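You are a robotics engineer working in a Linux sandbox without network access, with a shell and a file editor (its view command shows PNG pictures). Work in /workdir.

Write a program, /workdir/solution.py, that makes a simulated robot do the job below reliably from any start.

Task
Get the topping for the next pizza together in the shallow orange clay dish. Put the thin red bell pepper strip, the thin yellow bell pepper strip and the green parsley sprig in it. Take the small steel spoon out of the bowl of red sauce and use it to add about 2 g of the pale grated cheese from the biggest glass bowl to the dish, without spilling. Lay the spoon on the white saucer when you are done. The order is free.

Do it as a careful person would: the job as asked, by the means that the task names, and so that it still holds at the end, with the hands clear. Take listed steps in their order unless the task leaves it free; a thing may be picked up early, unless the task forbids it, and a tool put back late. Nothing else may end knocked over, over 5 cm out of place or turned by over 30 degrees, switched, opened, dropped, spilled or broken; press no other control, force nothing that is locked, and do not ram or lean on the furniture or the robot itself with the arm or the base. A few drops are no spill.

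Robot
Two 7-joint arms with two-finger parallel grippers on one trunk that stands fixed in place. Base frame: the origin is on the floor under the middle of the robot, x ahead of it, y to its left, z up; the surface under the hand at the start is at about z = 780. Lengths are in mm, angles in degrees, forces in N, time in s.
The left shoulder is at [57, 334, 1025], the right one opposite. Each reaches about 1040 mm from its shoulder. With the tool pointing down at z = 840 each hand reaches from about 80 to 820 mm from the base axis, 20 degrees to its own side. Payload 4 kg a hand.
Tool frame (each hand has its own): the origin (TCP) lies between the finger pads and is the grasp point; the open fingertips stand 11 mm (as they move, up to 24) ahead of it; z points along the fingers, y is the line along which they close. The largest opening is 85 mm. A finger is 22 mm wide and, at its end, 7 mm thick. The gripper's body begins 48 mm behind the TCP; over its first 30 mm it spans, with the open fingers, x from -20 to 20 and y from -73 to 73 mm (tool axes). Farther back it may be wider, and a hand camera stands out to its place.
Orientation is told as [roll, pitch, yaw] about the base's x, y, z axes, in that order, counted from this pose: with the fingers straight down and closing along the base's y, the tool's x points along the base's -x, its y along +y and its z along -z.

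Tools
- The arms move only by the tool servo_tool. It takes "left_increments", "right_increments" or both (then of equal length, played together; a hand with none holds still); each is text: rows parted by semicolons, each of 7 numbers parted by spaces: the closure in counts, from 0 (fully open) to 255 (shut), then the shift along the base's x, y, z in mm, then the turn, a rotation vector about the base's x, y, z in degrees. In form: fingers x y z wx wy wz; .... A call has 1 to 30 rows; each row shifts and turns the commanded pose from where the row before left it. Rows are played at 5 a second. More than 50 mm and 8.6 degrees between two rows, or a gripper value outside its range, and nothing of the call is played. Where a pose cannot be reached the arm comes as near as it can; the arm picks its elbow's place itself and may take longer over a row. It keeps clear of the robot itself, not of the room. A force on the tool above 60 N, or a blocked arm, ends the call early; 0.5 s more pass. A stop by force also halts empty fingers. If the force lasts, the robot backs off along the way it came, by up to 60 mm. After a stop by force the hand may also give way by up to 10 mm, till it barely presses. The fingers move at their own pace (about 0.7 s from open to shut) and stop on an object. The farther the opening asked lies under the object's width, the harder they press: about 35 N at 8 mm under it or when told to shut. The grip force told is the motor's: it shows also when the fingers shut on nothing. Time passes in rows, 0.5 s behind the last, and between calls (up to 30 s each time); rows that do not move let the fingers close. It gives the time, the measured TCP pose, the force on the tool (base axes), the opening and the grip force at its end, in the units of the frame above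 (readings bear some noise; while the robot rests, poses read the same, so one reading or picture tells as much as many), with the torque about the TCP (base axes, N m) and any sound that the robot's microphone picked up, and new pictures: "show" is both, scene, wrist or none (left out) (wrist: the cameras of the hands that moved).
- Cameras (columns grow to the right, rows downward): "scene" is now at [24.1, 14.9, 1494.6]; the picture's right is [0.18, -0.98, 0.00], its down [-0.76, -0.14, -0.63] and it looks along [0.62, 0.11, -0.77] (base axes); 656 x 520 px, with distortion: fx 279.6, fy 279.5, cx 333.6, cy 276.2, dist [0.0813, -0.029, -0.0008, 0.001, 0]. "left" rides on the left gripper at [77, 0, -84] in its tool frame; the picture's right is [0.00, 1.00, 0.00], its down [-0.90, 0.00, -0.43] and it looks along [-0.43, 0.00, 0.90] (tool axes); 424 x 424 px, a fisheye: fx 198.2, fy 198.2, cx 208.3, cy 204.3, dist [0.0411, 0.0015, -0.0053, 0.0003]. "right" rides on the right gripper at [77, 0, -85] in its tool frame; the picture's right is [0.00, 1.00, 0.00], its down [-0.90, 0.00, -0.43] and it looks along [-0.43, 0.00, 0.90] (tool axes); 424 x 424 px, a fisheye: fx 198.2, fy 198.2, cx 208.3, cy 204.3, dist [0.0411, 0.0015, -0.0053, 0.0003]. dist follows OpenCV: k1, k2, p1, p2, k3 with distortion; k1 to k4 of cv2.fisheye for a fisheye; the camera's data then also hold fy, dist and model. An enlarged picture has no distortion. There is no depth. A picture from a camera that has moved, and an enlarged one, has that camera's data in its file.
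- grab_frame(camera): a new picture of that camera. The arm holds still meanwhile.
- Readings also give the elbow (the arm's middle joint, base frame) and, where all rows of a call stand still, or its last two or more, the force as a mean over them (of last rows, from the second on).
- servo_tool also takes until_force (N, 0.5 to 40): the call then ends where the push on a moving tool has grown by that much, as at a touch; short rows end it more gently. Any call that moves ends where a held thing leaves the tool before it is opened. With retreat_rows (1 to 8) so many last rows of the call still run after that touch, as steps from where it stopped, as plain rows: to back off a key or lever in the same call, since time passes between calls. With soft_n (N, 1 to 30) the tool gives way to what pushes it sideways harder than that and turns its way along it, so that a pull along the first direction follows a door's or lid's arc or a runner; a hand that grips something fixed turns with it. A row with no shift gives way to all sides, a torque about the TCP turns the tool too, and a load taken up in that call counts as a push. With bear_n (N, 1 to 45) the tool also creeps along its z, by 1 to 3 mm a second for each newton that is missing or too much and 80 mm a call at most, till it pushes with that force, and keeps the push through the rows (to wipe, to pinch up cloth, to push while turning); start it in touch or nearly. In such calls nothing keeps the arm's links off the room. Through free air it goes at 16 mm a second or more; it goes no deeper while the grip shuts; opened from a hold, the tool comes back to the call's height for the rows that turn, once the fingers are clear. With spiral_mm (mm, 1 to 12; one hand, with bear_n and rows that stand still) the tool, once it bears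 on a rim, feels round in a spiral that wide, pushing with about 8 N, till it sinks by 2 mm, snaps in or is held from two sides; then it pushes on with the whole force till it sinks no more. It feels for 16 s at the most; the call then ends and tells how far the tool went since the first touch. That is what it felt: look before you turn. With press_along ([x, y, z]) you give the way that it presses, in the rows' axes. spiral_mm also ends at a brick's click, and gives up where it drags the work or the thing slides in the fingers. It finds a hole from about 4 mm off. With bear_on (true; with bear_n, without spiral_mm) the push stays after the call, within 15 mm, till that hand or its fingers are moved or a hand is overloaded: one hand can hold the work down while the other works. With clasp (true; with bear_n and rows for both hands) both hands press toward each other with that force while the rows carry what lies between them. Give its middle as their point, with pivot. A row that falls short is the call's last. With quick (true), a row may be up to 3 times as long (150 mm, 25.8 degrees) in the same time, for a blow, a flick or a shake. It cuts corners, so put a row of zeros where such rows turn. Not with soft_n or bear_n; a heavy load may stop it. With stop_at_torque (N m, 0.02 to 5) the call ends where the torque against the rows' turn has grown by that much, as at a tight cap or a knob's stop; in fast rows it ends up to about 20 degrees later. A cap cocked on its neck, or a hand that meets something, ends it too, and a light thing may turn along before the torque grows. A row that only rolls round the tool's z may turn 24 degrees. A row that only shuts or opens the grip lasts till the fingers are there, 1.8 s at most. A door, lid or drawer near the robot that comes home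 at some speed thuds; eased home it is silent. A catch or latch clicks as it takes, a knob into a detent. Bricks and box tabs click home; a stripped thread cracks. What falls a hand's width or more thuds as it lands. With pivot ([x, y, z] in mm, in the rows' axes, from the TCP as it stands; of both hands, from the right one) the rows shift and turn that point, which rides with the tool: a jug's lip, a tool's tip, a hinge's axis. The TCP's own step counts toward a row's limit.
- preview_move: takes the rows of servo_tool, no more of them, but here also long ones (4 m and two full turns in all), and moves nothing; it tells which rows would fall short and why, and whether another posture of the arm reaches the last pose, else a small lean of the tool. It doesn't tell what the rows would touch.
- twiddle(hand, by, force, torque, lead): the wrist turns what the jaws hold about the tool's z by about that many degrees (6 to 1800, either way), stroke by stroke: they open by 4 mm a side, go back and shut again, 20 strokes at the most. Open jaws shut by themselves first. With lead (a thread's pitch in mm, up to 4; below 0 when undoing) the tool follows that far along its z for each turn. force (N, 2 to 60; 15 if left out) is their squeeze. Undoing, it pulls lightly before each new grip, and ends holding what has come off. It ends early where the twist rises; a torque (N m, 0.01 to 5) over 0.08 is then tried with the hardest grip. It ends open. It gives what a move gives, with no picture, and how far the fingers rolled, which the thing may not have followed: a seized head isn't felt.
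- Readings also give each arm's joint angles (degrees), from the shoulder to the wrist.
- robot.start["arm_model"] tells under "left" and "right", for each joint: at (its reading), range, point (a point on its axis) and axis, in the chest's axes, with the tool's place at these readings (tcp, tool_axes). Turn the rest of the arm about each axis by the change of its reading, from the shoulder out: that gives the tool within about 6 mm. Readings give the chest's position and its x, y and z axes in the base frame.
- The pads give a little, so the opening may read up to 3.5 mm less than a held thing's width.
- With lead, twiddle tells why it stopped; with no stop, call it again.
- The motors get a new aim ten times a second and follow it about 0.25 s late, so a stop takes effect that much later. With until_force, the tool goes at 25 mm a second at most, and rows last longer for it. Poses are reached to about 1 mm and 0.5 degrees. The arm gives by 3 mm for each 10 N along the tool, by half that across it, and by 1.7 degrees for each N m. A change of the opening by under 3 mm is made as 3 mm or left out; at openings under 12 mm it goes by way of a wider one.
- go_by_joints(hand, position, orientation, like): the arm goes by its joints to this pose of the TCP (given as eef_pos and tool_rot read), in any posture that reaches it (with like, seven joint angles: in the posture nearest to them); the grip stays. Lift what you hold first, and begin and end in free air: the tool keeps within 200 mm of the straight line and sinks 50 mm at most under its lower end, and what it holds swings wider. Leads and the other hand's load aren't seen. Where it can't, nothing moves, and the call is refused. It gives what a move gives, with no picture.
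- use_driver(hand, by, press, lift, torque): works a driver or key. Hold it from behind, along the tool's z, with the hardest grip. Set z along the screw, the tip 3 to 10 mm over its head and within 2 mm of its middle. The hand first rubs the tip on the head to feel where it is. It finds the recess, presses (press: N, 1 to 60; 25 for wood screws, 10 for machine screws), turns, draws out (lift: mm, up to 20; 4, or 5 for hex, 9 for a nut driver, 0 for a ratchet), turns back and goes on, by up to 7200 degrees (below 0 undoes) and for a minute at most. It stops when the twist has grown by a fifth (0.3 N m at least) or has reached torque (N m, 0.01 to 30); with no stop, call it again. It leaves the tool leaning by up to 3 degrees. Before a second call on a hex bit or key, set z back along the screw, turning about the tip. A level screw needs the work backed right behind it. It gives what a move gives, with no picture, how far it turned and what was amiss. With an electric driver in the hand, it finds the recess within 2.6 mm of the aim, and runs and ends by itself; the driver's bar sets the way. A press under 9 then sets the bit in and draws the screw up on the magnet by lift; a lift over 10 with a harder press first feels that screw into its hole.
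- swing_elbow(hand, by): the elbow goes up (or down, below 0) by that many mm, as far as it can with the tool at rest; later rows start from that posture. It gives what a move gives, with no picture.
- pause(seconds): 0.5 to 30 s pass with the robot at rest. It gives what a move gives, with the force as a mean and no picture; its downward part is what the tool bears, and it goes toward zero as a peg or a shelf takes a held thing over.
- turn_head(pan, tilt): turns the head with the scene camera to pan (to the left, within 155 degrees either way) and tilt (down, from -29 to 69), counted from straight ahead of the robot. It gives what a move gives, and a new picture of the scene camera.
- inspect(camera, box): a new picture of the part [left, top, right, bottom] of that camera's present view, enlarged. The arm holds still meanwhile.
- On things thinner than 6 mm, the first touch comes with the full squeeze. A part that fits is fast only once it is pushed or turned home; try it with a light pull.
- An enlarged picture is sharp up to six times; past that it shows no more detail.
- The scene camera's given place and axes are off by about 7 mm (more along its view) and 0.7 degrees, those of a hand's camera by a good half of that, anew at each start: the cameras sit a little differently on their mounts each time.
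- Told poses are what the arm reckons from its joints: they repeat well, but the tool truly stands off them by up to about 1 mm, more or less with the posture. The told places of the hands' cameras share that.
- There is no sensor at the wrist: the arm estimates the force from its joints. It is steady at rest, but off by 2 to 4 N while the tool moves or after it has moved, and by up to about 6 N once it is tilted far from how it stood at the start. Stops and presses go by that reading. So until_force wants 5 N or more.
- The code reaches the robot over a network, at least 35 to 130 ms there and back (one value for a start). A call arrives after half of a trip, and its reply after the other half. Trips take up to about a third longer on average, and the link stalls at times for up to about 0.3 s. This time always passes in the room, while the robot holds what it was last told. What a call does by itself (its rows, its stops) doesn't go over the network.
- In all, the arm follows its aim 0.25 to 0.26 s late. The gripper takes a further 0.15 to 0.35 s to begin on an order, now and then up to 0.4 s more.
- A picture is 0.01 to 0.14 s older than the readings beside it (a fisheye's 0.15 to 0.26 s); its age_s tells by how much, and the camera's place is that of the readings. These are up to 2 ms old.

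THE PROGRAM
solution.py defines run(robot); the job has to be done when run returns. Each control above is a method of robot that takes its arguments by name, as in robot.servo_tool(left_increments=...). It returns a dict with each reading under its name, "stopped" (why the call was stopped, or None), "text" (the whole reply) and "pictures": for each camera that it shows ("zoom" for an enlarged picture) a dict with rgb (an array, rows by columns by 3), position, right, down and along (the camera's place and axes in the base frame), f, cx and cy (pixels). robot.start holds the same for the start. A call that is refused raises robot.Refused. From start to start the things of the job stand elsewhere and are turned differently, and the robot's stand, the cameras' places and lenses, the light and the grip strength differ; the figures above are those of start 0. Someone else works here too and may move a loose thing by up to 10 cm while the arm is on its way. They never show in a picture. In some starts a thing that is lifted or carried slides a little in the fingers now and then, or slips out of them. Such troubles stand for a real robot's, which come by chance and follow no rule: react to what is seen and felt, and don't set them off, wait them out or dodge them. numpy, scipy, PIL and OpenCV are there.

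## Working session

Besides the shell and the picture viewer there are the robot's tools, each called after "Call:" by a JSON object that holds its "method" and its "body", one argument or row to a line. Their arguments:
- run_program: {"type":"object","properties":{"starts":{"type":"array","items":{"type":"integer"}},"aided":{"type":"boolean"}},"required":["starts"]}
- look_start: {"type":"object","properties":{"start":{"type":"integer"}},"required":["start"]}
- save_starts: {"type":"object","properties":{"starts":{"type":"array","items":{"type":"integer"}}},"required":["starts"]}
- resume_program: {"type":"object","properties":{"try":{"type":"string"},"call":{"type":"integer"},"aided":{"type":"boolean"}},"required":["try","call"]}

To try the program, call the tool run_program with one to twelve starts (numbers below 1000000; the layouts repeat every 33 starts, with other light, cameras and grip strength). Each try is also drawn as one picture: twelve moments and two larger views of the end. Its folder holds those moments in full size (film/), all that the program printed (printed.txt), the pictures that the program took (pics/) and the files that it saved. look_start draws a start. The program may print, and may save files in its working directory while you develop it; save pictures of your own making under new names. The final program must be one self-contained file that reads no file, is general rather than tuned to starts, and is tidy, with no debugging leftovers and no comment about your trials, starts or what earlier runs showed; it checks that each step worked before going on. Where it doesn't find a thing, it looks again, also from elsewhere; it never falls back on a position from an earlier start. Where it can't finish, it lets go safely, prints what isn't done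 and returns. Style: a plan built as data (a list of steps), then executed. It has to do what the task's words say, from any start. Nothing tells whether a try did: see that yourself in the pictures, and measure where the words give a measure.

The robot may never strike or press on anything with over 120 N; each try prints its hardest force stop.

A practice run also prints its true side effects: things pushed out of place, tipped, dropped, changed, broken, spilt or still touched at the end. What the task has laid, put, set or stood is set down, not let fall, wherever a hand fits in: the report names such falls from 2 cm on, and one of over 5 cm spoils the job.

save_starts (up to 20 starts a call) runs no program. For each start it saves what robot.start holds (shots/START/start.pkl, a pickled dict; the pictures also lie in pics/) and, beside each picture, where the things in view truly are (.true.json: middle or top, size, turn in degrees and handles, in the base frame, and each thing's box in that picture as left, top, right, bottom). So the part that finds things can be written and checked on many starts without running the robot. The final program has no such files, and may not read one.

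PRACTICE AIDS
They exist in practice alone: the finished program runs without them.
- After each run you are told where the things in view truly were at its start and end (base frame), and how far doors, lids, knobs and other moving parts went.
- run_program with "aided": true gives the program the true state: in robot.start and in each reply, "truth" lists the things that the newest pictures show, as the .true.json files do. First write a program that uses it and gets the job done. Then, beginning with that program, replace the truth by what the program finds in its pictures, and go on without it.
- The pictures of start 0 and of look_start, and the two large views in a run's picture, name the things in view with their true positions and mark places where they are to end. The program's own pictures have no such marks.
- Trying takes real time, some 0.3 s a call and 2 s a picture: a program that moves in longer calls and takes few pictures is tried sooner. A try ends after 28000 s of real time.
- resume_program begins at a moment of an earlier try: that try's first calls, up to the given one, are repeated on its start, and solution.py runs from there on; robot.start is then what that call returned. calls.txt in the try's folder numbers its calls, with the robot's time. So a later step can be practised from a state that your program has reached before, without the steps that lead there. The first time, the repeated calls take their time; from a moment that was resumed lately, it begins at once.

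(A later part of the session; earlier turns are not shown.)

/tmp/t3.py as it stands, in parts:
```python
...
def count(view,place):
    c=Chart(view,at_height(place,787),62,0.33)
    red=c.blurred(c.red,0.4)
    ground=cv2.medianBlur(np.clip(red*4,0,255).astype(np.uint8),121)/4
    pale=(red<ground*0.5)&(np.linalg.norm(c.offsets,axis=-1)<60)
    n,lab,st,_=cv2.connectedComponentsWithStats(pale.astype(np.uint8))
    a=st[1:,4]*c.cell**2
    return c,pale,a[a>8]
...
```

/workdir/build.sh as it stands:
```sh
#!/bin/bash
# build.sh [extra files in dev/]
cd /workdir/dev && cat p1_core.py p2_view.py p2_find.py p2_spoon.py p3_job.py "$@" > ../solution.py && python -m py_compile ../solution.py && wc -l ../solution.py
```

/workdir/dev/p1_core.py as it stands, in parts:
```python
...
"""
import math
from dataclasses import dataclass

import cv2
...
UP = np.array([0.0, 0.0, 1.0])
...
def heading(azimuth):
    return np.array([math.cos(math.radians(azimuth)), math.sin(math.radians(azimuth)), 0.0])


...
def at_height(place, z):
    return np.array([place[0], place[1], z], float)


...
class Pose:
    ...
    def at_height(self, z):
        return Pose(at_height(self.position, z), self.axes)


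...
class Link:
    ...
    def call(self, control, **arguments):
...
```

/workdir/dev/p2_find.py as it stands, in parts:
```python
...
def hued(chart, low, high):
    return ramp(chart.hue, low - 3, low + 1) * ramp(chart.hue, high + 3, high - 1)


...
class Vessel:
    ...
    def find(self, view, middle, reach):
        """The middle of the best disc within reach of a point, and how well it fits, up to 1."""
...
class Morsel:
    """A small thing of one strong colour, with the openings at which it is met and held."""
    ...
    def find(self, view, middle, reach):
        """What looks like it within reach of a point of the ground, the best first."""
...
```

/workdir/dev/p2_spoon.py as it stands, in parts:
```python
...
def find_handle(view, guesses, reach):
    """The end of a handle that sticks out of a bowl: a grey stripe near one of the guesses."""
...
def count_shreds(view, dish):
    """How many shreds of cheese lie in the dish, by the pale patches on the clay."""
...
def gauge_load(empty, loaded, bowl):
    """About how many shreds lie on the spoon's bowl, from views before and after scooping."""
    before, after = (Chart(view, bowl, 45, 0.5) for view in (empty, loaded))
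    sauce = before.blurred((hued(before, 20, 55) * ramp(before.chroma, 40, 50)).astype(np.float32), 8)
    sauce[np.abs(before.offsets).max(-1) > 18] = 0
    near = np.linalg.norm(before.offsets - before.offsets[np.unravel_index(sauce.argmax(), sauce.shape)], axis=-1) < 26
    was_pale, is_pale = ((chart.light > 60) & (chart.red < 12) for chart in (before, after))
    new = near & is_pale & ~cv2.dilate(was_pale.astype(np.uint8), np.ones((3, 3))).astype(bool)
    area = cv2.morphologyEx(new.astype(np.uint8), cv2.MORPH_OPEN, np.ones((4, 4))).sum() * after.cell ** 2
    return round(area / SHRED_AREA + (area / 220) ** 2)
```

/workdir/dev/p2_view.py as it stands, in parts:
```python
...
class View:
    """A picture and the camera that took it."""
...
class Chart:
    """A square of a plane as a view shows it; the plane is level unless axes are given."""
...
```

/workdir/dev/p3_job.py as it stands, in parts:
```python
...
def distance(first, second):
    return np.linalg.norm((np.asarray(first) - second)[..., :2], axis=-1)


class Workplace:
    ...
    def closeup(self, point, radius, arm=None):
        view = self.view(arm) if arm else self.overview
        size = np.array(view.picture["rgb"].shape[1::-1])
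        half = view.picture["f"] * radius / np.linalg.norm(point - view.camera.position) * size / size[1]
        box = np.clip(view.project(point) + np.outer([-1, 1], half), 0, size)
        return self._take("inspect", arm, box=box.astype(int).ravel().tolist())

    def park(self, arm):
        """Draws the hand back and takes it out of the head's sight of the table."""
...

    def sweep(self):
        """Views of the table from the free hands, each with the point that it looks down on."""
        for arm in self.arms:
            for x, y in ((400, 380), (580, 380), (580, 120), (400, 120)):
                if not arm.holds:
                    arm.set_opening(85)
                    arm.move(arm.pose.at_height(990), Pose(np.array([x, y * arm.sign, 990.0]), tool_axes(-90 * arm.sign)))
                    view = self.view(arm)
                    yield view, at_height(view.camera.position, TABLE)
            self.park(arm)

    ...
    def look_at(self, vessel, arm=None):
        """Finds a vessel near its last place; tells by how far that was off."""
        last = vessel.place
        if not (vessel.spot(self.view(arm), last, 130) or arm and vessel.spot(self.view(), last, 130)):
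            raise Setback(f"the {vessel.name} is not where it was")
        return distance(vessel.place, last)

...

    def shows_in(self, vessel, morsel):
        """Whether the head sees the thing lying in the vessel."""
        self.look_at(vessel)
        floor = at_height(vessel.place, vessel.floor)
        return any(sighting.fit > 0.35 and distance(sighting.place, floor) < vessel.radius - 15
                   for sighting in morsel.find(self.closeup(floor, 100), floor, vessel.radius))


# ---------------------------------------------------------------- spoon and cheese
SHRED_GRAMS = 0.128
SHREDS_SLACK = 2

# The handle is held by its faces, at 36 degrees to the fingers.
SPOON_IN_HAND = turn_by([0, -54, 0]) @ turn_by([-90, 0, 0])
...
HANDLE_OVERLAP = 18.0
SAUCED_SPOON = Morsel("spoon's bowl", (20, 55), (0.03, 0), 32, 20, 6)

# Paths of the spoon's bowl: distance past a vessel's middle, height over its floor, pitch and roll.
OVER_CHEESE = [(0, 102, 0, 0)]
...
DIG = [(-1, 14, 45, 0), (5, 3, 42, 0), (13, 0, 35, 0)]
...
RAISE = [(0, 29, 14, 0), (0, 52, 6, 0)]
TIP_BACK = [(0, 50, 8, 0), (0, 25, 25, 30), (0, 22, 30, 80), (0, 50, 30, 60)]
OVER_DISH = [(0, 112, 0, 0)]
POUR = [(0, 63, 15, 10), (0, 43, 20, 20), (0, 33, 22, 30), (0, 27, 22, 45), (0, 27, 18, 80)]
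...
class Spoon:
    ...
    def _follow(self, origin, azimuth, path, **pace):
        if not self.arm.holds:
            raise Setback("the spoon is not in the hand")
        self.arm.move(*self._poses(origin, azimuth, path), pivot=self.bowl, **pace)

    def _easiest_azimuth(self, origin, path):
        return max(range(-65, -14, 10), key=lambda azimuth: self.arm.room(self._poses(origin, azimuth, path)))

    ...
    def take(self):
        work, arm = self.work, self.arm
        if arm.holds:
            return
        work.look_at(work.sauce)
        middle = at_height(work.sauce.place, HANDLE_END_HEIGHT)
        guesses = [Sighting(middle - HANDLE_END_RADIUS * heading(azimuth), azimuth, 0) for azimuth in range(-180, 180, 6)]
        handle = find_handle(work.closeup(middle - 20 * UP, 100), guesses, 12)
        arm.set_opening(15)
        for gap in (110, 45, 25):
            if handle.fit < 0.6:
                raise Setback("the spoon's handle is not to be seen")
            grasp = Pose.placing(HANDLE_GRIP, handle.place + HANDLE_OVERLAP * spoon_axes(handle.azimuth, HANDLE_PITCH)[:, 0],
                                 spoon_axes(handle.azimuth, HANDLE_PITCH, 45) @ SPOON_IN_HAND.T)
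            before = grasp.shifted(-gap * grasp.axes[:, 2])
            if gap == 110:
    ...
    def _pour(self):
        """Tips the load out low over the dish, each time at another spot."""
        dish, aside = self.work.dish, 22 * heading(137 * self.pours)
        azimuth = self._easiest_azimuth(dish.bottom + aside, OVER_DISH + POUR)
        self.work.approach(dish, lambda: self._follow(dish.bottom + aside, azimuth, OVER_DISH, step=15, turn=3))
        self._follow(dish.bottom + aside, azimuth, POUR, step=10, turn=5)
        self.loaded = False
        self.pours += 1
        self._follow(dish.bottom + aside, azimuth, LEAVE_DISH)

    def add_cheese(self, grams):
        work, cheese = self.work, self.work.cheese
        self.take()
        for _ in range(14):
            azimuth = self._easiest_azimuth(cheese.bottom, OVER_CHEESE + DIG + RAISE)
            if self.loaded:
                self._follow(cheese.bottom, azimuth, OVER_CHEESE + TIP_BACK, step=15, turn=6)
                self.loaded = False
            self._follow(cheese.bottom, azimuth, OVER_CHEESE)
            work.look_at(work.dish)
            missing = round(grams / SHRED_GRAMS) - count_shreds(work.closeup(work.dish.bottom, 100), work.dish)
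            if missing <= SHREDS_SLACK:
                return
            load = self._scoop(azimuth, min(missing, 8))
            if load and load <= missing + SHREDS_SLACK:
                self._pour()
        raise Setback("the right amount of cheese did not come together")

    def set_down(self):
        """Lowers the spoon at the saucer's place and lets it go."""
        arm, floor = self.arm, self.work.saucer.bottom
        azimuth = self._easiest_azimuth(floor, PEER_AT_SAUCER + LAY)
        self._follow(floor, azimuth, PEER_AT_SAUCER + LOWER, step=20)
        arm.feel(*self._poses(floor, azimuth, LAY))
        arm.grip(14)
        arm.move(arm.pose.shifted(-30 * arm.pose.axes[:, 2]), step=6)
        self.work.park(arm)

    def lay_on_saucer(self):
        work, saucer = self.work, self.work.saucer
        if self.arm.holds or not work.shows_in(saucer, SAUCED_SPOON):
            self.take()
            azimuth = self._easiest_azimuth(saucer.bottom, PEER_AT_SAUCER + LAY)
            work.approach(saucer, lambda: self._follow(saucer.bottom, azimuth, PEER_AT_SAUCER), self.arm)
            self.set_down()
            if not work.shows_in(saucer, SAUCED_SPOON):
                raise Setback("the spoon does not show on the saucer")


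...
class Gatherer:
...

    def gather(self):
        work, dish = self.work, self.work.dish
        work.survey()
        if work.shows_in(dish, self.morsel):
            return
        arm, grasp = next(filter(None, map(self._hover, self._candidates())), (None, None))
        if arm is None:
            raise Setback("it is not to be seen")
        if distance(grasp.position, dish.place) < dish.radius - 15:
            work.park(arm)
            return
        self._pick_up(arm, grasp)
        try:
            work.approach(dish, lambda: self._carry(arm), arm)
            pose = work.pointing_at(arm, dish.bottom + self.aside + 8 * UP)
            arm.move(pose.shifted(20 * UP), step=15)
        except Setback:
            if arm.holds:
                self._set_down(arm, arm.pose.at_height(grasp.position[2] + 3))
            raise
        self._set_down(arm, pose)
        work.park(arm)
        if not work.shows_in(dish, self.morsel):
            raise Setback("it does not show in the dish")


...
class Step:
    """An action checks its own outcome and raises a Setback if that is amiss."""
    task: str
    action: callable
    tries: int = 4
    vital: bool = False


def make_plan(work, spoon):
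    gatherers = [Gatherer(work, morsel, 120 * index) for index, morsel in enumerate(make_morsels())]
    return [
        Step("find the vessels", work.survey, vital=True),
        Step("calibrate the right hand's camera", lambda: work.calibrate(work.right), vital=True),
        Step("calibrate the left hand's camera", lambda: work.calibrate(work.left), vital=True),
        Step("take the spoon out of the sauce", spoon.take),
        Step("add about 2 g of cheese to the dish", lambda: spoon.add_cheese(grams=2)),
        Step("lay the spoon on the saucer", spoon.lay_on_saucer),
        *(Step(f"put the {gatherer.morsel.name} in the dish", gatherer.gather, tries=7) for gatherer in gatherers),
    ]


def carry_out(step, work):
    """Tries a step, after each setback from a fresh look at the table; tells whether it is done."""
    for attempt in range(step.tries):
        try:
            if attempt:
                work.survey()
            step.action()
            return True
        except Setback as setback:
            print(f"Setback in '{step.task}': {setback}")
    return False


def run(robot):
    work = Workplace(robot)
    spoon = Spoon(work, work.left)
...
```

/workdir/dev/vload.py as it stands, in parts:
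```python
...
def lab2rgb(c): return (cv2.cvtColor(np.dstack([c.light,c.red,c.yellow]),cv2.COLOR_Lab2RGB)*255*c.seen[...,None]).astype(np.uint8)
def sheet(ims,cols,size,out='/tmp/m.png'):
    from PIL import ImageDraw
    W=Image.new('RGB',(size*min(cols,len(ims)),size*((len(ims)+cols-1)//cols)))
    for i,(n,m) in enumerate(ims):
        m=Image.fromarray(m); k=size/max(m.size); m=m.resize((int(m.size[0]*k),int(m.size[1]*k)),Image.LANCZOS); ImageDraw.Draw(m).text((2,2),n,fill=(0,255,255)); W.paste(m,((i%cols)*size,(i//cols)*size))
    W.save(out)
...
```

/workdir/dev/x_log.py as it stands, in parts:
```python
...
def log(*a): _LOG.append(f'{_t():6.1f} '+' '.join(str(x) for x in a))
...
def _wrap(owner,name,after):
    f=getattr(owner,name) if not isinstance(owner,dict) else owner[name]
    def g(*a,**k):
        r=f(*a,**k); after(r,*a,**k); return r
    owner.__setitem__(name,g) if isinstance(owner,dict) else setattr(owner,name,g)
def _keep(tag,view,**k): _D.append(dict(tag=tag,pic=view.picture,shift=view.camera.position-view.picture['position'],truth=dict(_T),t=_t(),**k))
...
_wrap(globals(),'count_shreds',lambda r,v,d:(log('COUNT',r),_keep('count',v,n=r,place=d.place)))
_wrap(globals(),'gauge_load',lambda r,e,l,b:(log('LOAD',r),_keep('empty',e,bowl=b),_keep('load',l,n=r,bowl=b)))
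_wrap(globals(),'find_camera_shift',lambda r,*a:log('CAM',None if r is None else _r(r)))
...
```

```bash
cd /workdir && cut -c1-190 runs/025_start1/log.txt
```

```text
   0.0 == find the vessels
   8.6 V clay dish head 0.99 err [-1.0, 3.0] at [589.0, -87.0]
   8.6 V saucer head 0.98 err [-2.0, -2.0] at [591.0, 349.0]
   8.6 V cheese bowl head 0.77 err [0.0, 1.0] at [543.0, 86.0]
   8.6 V sauce bowl head 0.73 err [5.0, 0.0] at [535.0, -290.0]
   8.6 == calibrate the right hand's camera
  13.3 V clay dish hand 0.89 err [0.0, -3.0] at [590.0, -93.0]
  14.3 CAM [1.7, -2.4, 0.6]
  16.0 V clay dish hand 0.92 err [0.0, 0.0] at [590.0, -90.0]
  20.0 V clay dish head 0.98 err [-1.0, 3.0] at [589.0, -87.0]
  21.1 V clay dish head 0.99 err [0.0, 0.0] at [590.0, -90.0]
  21.1 V saucer head 0.98 err [-1.0, -5.0] at [592.0, 346.0]
  21.1 V cheese bowl head 0.78 err [1.0, -2.0] at [544.0, 83.0]
  21.1 V sauce bowl head 0.72 err [6.0, -3.0] at [536.0, -293.0]
  21.1 == calibrate the left hand's camera
  26.0 V clay dish hand 0.89 err [-1.0, 1.0] at [589.0, -89.0]
  27.2 CAM [3.6, 0.3, -0.4]
  28.9 V clay dish hand 0.88 err [1.0, -1.0] at [591.0, -91.0]
  34.6 V clay dish head 0.99 err [0.0, 0.0] at [590.0, -90.0]
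  35.8 V clay dish head 0.99 err [1.0, -1.0] at [591.0, -91.0]
  35.8 V saucer head 0.98 err [0.0, -6.0] at [593.0, 345.0]
  35.8 V cheese bowl head 0.78 err [2.0, -3.0] at [545.0, 82.0]
  35.8 V sauce bowl head 0.73 err [7.0, -4.0] at [537.0, -294.0]
  35.8 == take the spoon out of the sauce
  35.8 V sauce bowl head 0.73 err [7.0, -4.0] at [537.0, -294.0]
  35.8 H head 0.86 -54 err [-0.2, 0.5, 0.1] at [494.0, -240.0, 830.0]
  42.3 H hand 0.86 -56 err [-1.8, 2.4, 0.1] at [494.7, -237.7, 830.0]
  44.2 H hand 0.89 -56 err [-1.4, 2.1, 0.1] at [494.6, -238.2, 830.0]
  50.0 grip left 0 -> 2.7 30.3 z 838.5
  55.8 == add about 2 g of cheese to the dish
  59.5 V clay dish head 0.98 err [1.0, -1.0] at [591.0, -91.0]
  59.5 COUNT 0
  59.5 SCOOP az -55 wanted 8 depth 3.9 w 2.7 slide 2.1 true [-1.0, -0.4, 0.8] (124.0, 2)
  61.9 V cheese bowl hand 0.93 err [2.0, 2.0] at [545.0, 87.0]
  73.5 LOAD 4
  76.8 V clay dish head 0.99 err [1.0, -1.0] at [591.0, -91.0]
  86.4 V clay dish head 0.99 err [1.0, -1.0] at [591.0, -91.0]
  86.4 COUNT 4
  86.4 SCOOP az -55 wanted 8 depth 5.3 w 2.7 slide 2.1 true [-0.7, 0.4, -0.2] (124.0, 1)
  88.8 V cheese bowl hand 0.91 err [1.0, 0.0] at [544.0, 85.0]
  99.3 LOAD 4
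 102.5 V clay dish head 0.93 err [1.0, -2.0] at [591.0, -92.0]
 112.7 V clay dish head 0.99 err [1.0, -1.0] at [591.0, -91.0]
 112.7 COUNT 7
 112.7 SCOOP az -55 wanted 8 depth 6.7 w 2.3 slide 6.5 true [4.8, 0.1, -0.7] (124.0, 3)
 115.1 V cheese bowl hand 0.9 err [1.0, -1.0] at [544.0, 84.0]
 122.3 grip left 12 -> 12.1 0.1 z 864.1
 125.3 grip left 0 -> 2.7 30.9 z 860.3
 131.9 LOAD 11
 135.4 V clay dish head 0.89 err [1.0, -2.0] at [591.0, -92.0]
 145.6 V clay dish head 0.98 err [1.0, -1.0] at [591.0, -91.0]
 145.6 COUNT 19
 145.6 == lay the spoon on the saucer
 148.2 V saucer hand 0.92 err [1.0, 2.0] at [594.0, 353.0]
 155.3 grip left 14 -> 14.0 0.1 z 823.5
 164.6 V saucer head 0.96 err [0.0, -6.0] at [593.0, 345.0]
 164.6 M spoon's bowl head [(np.float32(0.22), [616.1, 343.6], 122, [37.1, -14.4])]
 164.6 SETBACK the spoon does not show on the saucer
 165.8 V clay dish head 0.98 err [1.0, -1.0] at [591.0, -91.0]
 165.8 V saucer head 0.96 err [0.0, -6.0] at [593.0, 345.0]
 165.8 V cheese bowl head 0.77 err [7.0, -5.0] at [550.0, 80.0]
 165.8 V sauce bowl head 0.78 err [7.0, -3.0] at [537.0, -293.0]
 165.8 V saucer head 0.96 err [0.0, -6.0] at [593.0, 345.0]
 165.8 M spoon's bowl head [(np.float32(0.22), [616.1, 343.6], 123, [37.1, -14.4])]
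 165.8 V sauce bowl head 0.79 err [7.0, -3.0] at [537.0, -293.0]
 165.8 H head 0.28 -30 err [265.8, -589.4, 33.2] at [470.3, -268.4, 830.0]
 165.8 SETBACK the spoon's handle is not to be seen
 167.8 V clay dish head 0.98 err [1.0, -1.0] at [591.0, -91.0]
 167.8 V saucer head 0.96 err [0.0, -6.0] at [593.0, 345.0]
 167.8 V cheese bowl head 0.77 err [7.0, -5.0] at [550.0, 80.0]
 167.8 V sauce bowl head 0.78 err [7.0, -3.0] at [537.0, -293.0]
 167.8 V saucer head 0.96 err [0.0, -6.0] at [593.0, 345.0]
 167.8 M spoon's bowl head [(np.float32(0.21), [616.2, 343.5], 122, [37.2, -14.5])]
 167.8 V sauce bowl head 0.79 err [7.0, -3.0] at [537.0, -293.0]
 167.8 H head 0.27 -30 err [266.1, -589.4, 33.2] at [470.5, -268.5, 830.0]
 167.8 SETBACK the spoon's handle is not to be seen
 169.8 V clay dish head 0.98 err [1.0, -1.0] at [591.0, -91.0]
 169.8 V saucer head 0.96 err [0.0, -6.0] at [593.0, 345.0]
 169.8 V cheese bowl head 0.77 err [7.0, -5.0] at [550.0, 80.0]
 169.8 V sauce bowl head 0.78 err [7.0, -3.0] at [537.0, -293.0]
 169.8 V saucer head 0.96 err [0.0, -6.0] at [593.0, 345.0]
 169.8 M spoon's bowl head [(np.float32(0.23), [616.1, 343.7], 123, [37.1, -14.3])]
 169.8 V sauce bowl head 0.79 err [7.0, -3.0] at [537.0, -293.0]
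 169.8 H head 0.28 -30 err [265.8, -589.4, 33.2] at [470.3, -268.4, 830.0]
 169.8 SETBACK the spoon's handle is not to be seen
 169.8 == put the red pepper strip in the dish
 171.8 V clay dish head 0.98 err [1.0, -1.0] at [591.0, -91.0]
 171.8 V saucer head 0.96 err [0.0, -6.0] at [593.0, 345.0]
 171.8 V cheese bowl head 0.77 err [7.0, -5.0] at [550.0, 80.0]
 171.8 V sauce bowl head 0.78 err [7.0, -3.0] at [537.0, -293.0]
 171.8 V clay dish head 0.98 err [1.0, -1.0] at [591.0, -91.0]
 171.8 M red pepper strip head []
 171.8 M red pepper strip head []
 171.8 M red pepper strip head [(0.99, [603.3, -203.2], 152, [1.3, -1.2])]
 171.8 M red pepper strip head [(0.99, [603.1, -203.1], 152, [1.1, -1.1])]
 171.8 G right az 122 room 56 clear 10
 176.9 M red pepper strip hand [(0.99, [600.4, -202.7], 152, [-1.6, -0.7])]
 176.9 G right az 122 room 55 clear 9
 178.1 M red pepper strip hand [(0.99, [600.6, -202.0], 151, [-1.4, 0.0])]
 185.1 grip right 3.5 -> 5.5 10.8 z 803.7
 185.1 WAY [[601, -201, 823], [610, -130, 823], [615, -91, 823]]
 190.6 V clay dish hand 0.61 err [1.0, 2.0] at [591.0, -88.0]
 195.2 grip right 16 -> 16.0 0.1 z 817.5
 201.7 V clay dish head 0.98 err [1.0, -1.0] at [591.0, -91.0]
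 201.7 M red pepper strip head [(0.99, [613.5, -90.5], -156, [0.5, -2.5])]
 201.7 == put the yellow pepper strip in the dish
 202.8 V clay dish head 0.98 err [1.0, -1.0] at [591.0, -91.0]
 202.8 V saucer head 0.96 err [0.0, -6.0] at [593.0, 345.0]
 202.8 V cheese bowl head 0.77 err [7.0, -5.0] at [550.0, 80.0]
 202.8 V sauce bowl head 0.79 err [7.0, -3.0] at [537.0, -293.0]
 202.8 V clay dish head 0.98 err [1.0, -1.0] at [591.0, -91.0]
 202.8 M yellow pepper strip head []
 202.8 M yellow pepper strip head [(1.0, [428.8, 162.2], 126, [1.8, -4.8])]
 202.8 M yellow pepper strip head [(1.0, [428.8, 162.2], 126, [1.8, -4.8])]
 202.8 M yellow pepper strip head []
 202.8 G right az 126 room 53 clear 64
 210.3 M yellow pepper strip hand [(0.96, [425.1, 166.1], 125, [-1.9, -0.9])]
 210.3 G right az 125 room 53 clear 69
 211.6 M yellow pepper strip hand [(0.94, [423.8, 166.4], 125, [-3.2, -0.6])]
 219.0 grip right 3.5 -> 5.5 9.0 z 803.6
 219.0 WAY [[423, 167, 823], [460, 30, 823], [579, -70, 823]]
 225.5 V clay dish hand 0.75 err [0.0, 1.0] at [590.0, -89.0]
 230.3 grip right 16 -> 16.0 0.1 z 817.1
 236.7 V clay dish head 0.98 err [1.0, -1.0] at [591.0, -91.0]
 236.7 M yellow pepper strip head [(0.99, [575.9, -70.2], -155, [-0.1, -2.2])]
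 236.7 == put the parsley sprig in the dish
 237.9 V clay dish head 0.98 err [1.0, -1.0] at [591.0, -91.0]
 237.9 V saucer head 0.96 err [0.0, -6.0] at [593.0, 345.0]
 237.9 V cheese bowl head 0.77 err [7.0, -5.0] at [550.0, 80.0]
 237.9 V sauce bowl head 0.79 err [7.0, -3.0] at [537.0, -293.0]
 237.9 V clay dish head 0.98 err [1.0, -1.0] at [591.0, -91.0]
 237.9 M parsley sprig head []
 237.9 M parsley sprig head []
 237.9 M parsley sprig head []
 237.9 M parsley sprig head [(0.95, [378.6, -378.8], 171, [2.6, -0.8])]
 237.9 G right az 171 room 18 clear 89
 242.0 M parsley sprig hand [(0.95, [372.1, -379.5], -148, [-3.9, -1.5])]
 242.0 G right az 32 room 16 clear 108
 247.7 M parsley sprig hand [(0.83, [374.8, -378.0], -169, [-1.2, 0.0])]
 252.8 stopped: stopped in row 9 (right hand): the force on the tool changed by as much as was asked; the commanded pose now l
 255.8 grip right 14 -> 15.6 3.3 z 804.1
 255.8 WAY [[375, -378, 823], [455, -260, 823], [579, -112, 823]]
 260.9 V clay dish hand 0.84 err [3.0, 0.0] at [593.0, -90.0]
 265.3 grip right 28 -> 28.1 0.0 z 817.2
 271.6 V clay dish head 0.97 err [1.0, -1.0] at [591.0, -91.0]
 271.6 M parsley sprig head [(0.96, [579.0, -116.5], 171, [1.0, -2.5])]
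```

View /workdir/runs/025_start1/film.png

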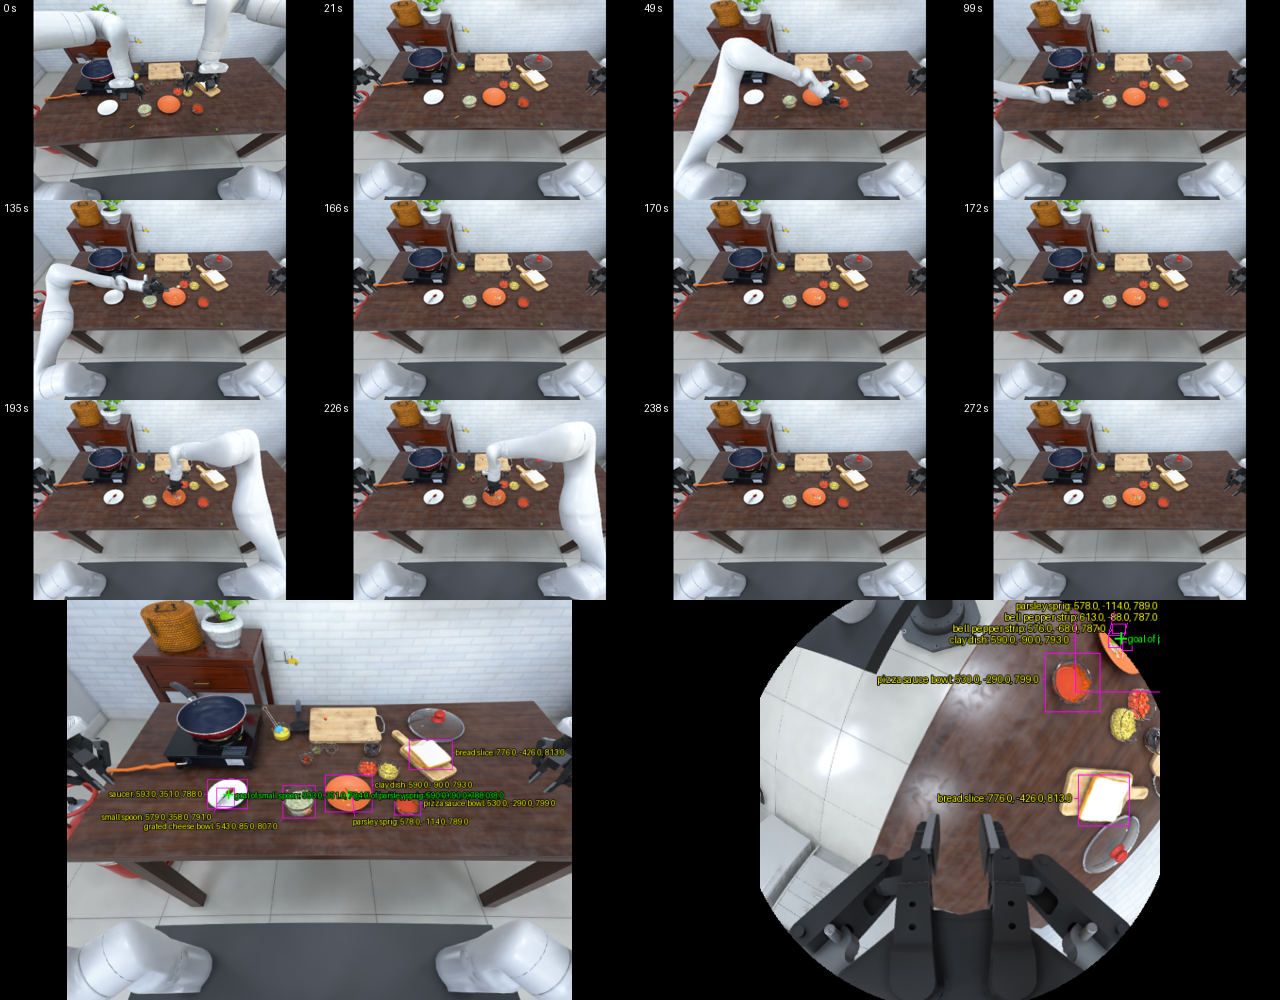

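```bash
cd /workdir && cat > cv.py <<'EOF'
"""cv.py tagregex reach cols size rundirs... : charts of logged pictures"""
import sys
exec(open('/workdir/dev/vload.py').read())
rx,reach,cols,size=sys.argv[1],float(sys.argv[2]),int(sys.argv[3]),int(sys.argv[4]); ims=[]
for r in sys.argv[5:]:
    D=pickle.load(open(r+'/data.pkl','rb'))
    last=max([i for i,d in enumerate(D) if d['tag']=='count'] or [0])
    for i,d in enumerate(D):
        tag=d['tag']+d.get('name','')+('last' if i==last else '')
        if re.fullmatch(rx,tag):
            m=at_height(d['place'],787) if 'place' in d else d.get('bowl',d.get('middle',d.get('found')))
            c=Chart(View(d['pic'],d['shift']),m,reach,reach/200)
            ims.append((f"{r.split('/')[-1]} t{d['t']:.0f} {d.get('n','')}",np.ascontiguousarray(lab2rgb(c)[::-1,::-1])))
sheet(ims,cols,size); print(len(ims))
EOF
python cv.py "count.*|load|morselspoon.*" 55 6 320 runs/025_start0 runs/025_start1
```

```text
21
```

View /tmp/m.png

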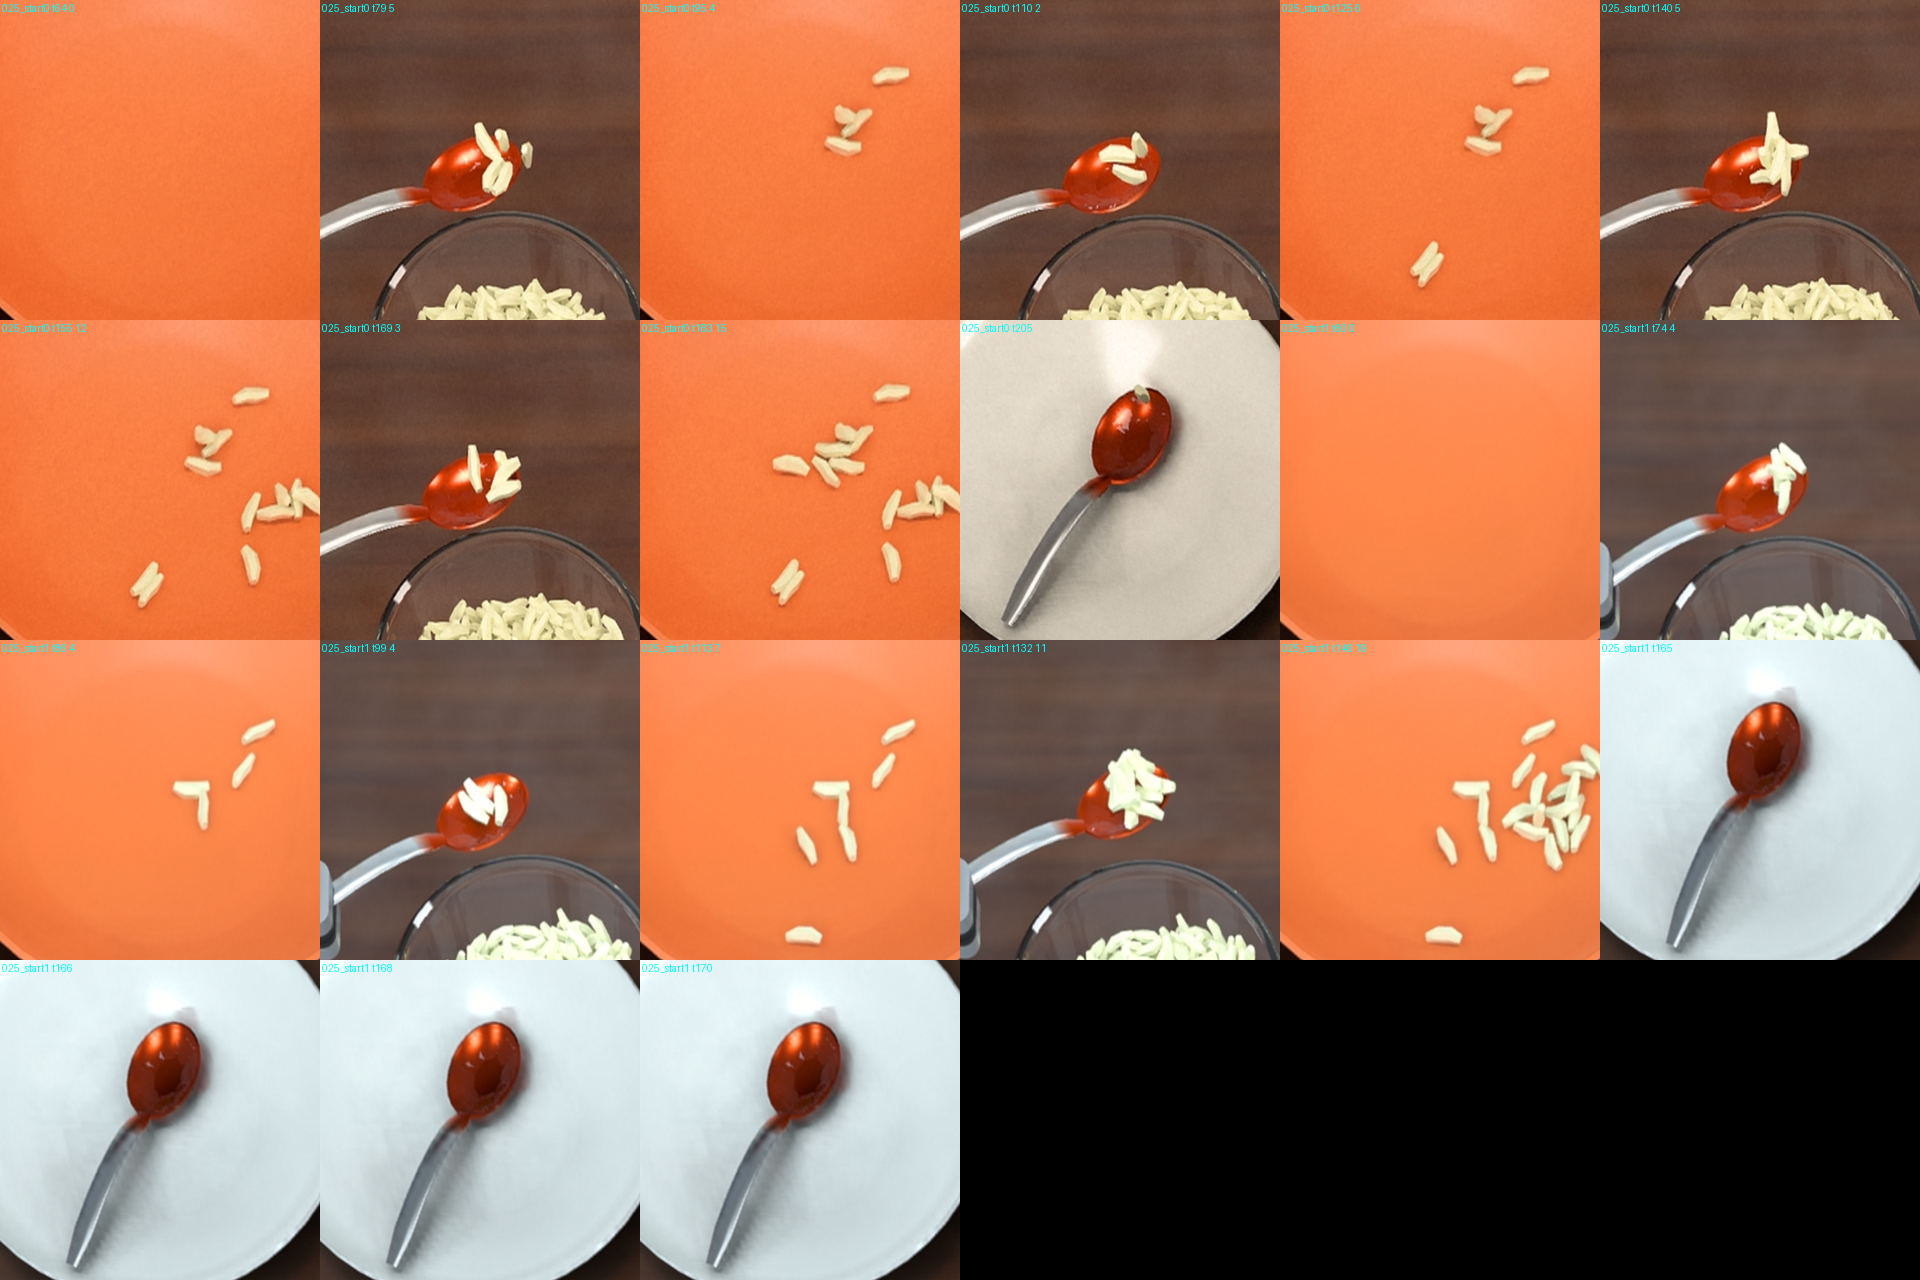

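```bash
cd /workdir && python - <<'EOF'
p='/workdir/dev/p2_spoon.py'; s=open(p).read()
s=s.replace("(area / 220) ** 2","(area / 190) ** 2")
s+='''

def shows_spoon(view, saucer):
    """Whether the spoon's bowl, red with sauce, lies well inside the saucer."""
    chart = Chart(view, saucer.bottom, saucer.radius)
    inside = np.linalg.norm(chart.offsets, axis=-1) < saucer.radius - 15
    return (hued(chart, 15, 60) * (chart.red > 12) * inside).sum() * chart.cell ** 2 > 300
'''
open(p,'w').write(s)
p='/workdir/dev/p3_job.py'; s=open(p).read()
def rep(a,b):
    global s
    assert s.count(a)==1,(s.count(a),a); s=s.replace(a,b)
rep('''
    def shows_in(self, vessel, morsel):
        """Whether the head sees the thing lying in the vessel."""
        self.look_at(vessel)
        floor = at_height(vessel.place, vessel.floor)
        return any(sighting.fit > 0.35 and distance(sighting.place, floor) < vessel.radius - 15
                   for sighting in morsel.find(self.closeup(floor, 100), floor, vessel.radius))
''','''
    def look_into(self, vessel):
        """An enlarged picture of a vessel from the head."""
        self.look_at(vessel)
        return self.closeup(vessel.bottom, 100)
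''')
rep('''SAUCED_SPOON = Morsel("spoon's bowl", (20, 55), (0.03, 0), 32, 20, 6)\n''','')
rep('''        work.look_at(work.sauce)
        middle''','''        view = work.look_into(work.sauce)
        middle''')
rep("find_handle(work.closeup(middle - 20 * UP, 100), guesses, 12)","find_handle(view, guesses, 12)")
rep('''        dish, aside = self.work.dish, 22 * heading(137 * self.pours)
        azimuth = self._easiest_azimuth(dish.bottom + aside, OVER_DISH + POUR)
''','''        dish = self.work.dish
        azimuth = self._easiest_azimuth(dish.bottom, OVER_DISH + POUR)
        aside = 22 * heading(137 * self.pours) - POUR_THROW * heading(azimuth - 55)
''')
rep("SHREDS_SLACK = 2\n","SHREDS_SLACK = 2\nPOUR_THROW = 15.0\n")
rep('''    def add_cheese(self, grams):''','''    def _tip_back(self):
        if self.loaded:
            surface = self.work.cheese.bottom
            self._follow(surface, self._easiest_azimuth(surface, OVER_CHEESE + TIP_BACK), OVER_CHEESE + TIP_BACK, step=15, turn=6)
            self.loaded = False

    def add_cheese(self, grams):''')
rep('''            azimuth = self._easiest_azimuth(cheese.bottom, OVER_CHEESE + DIG + RAISE)
            if self.loaded:
                self._follow(cheese.bottom, azimuth, OVER_CHEESE + TIP_BACK, step=15, turn=6)
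                self.loaded = False
            self._follow(cheese.bottom, azimuth, OVER_CHEESE)
            work.look_at(work.dish)
            missing = round(grams / SHRED_GRAMS) - count_shreds(work.closeup(work.dish.bottom, 100), work.dish)
''','''            self._tip_back()
            azimuth = self._easiest_azimuth(cheese.bottom, OVER_CHEESE + DIG + RAISE)
            self._follow(cheese.bottom, azimuth, OVER_CHEESE)
            missing = round(grams / SHRED_GRAMS) - count_shreds(work.look_into(work.dish), work.dish)
''')
rep('''        arm, floor = self.arm, self.work.saucer.bottom
''','''        arm, floor = self.arm, self.work.saucer.bottom
        if not arm.holds:
            return
''')
rep('''        if self.arm.holds or not work.shows_in(saucer, SAUCED_SPOON):
            self.take()
''','''        if self.arm.holds or not shows_spoon(work.look_into(saucer), saucer):
            self.take()
            self._tip_back()
''')
rep("            if not work.shows_in(saucer, SAUCED_SPOON):","            if not shows_spoon(work.look_into(saucer), saucer):")
rep('''    def gather(self):''','''    def _shows_in_dish(self):
        dish = self.work.dish
        return any(sighting.fit > 0.35 and distance(sighting.place, dish.place) < dish.radius - 15
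                   for sighting in self.morsel.find(self.work.look_into(dish), dish.bottom, dish.radius))

    def gather(self):''')
rep("        if work.shows_in(dish, self.morsel):","        if self._shows_in_dish():")
rep("        if not work.shows_in(dish, self.morsel):","        if not self._shows_in_dish():")
rep('''    vital: bool = False
''','''    vital: bool = False
    give_up: callable = None
''')
rep("spoon.lay_on_saucer),","spoon.lay_on_saucer, give_up=spoon.set_down),")
rep('''            print(f"Setback in '{step.task}': {setback}")
    return False''','''            print(f"Setback in '{step.task}': {setback}")
    with suppress(Setback):
        if step.give_up:
            step.give_up()
        work.park_both()
    return False''')
rep('''    def sweep(self):''','''    def park_both(self):
        for arm in self.arms:
            self.park(arm)

    def sweep(self):''')
rep('''        for arm in self.arms:
            self.park(arm)
        self.link.call("turn_head"''','''        self.park_both()
        self.link.call("turn_head"''')
open(p,'w').write(s)
p='/workdir/dev/p1_core.py'; s=open(p).read()
rep("import math\n","import math\nfrom contextlib import suppress\n")
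open(p,'w').write(s)
p='/workdir/dev/x_log.py'; s=open(p).read()
rep("_wrap(globals(),'gauge_load'","_wrap(globals(),'shows_spoon',lambda r,v,d:(log('SPOON SHOWS',r),_keep('saucer',v,place=d.place)))\n_wrap(globals(),'gauge_load'")
open(p,'w').write(s)
EOF
./build.sh x_log.py
```

```text
1053 ../solution.py
```

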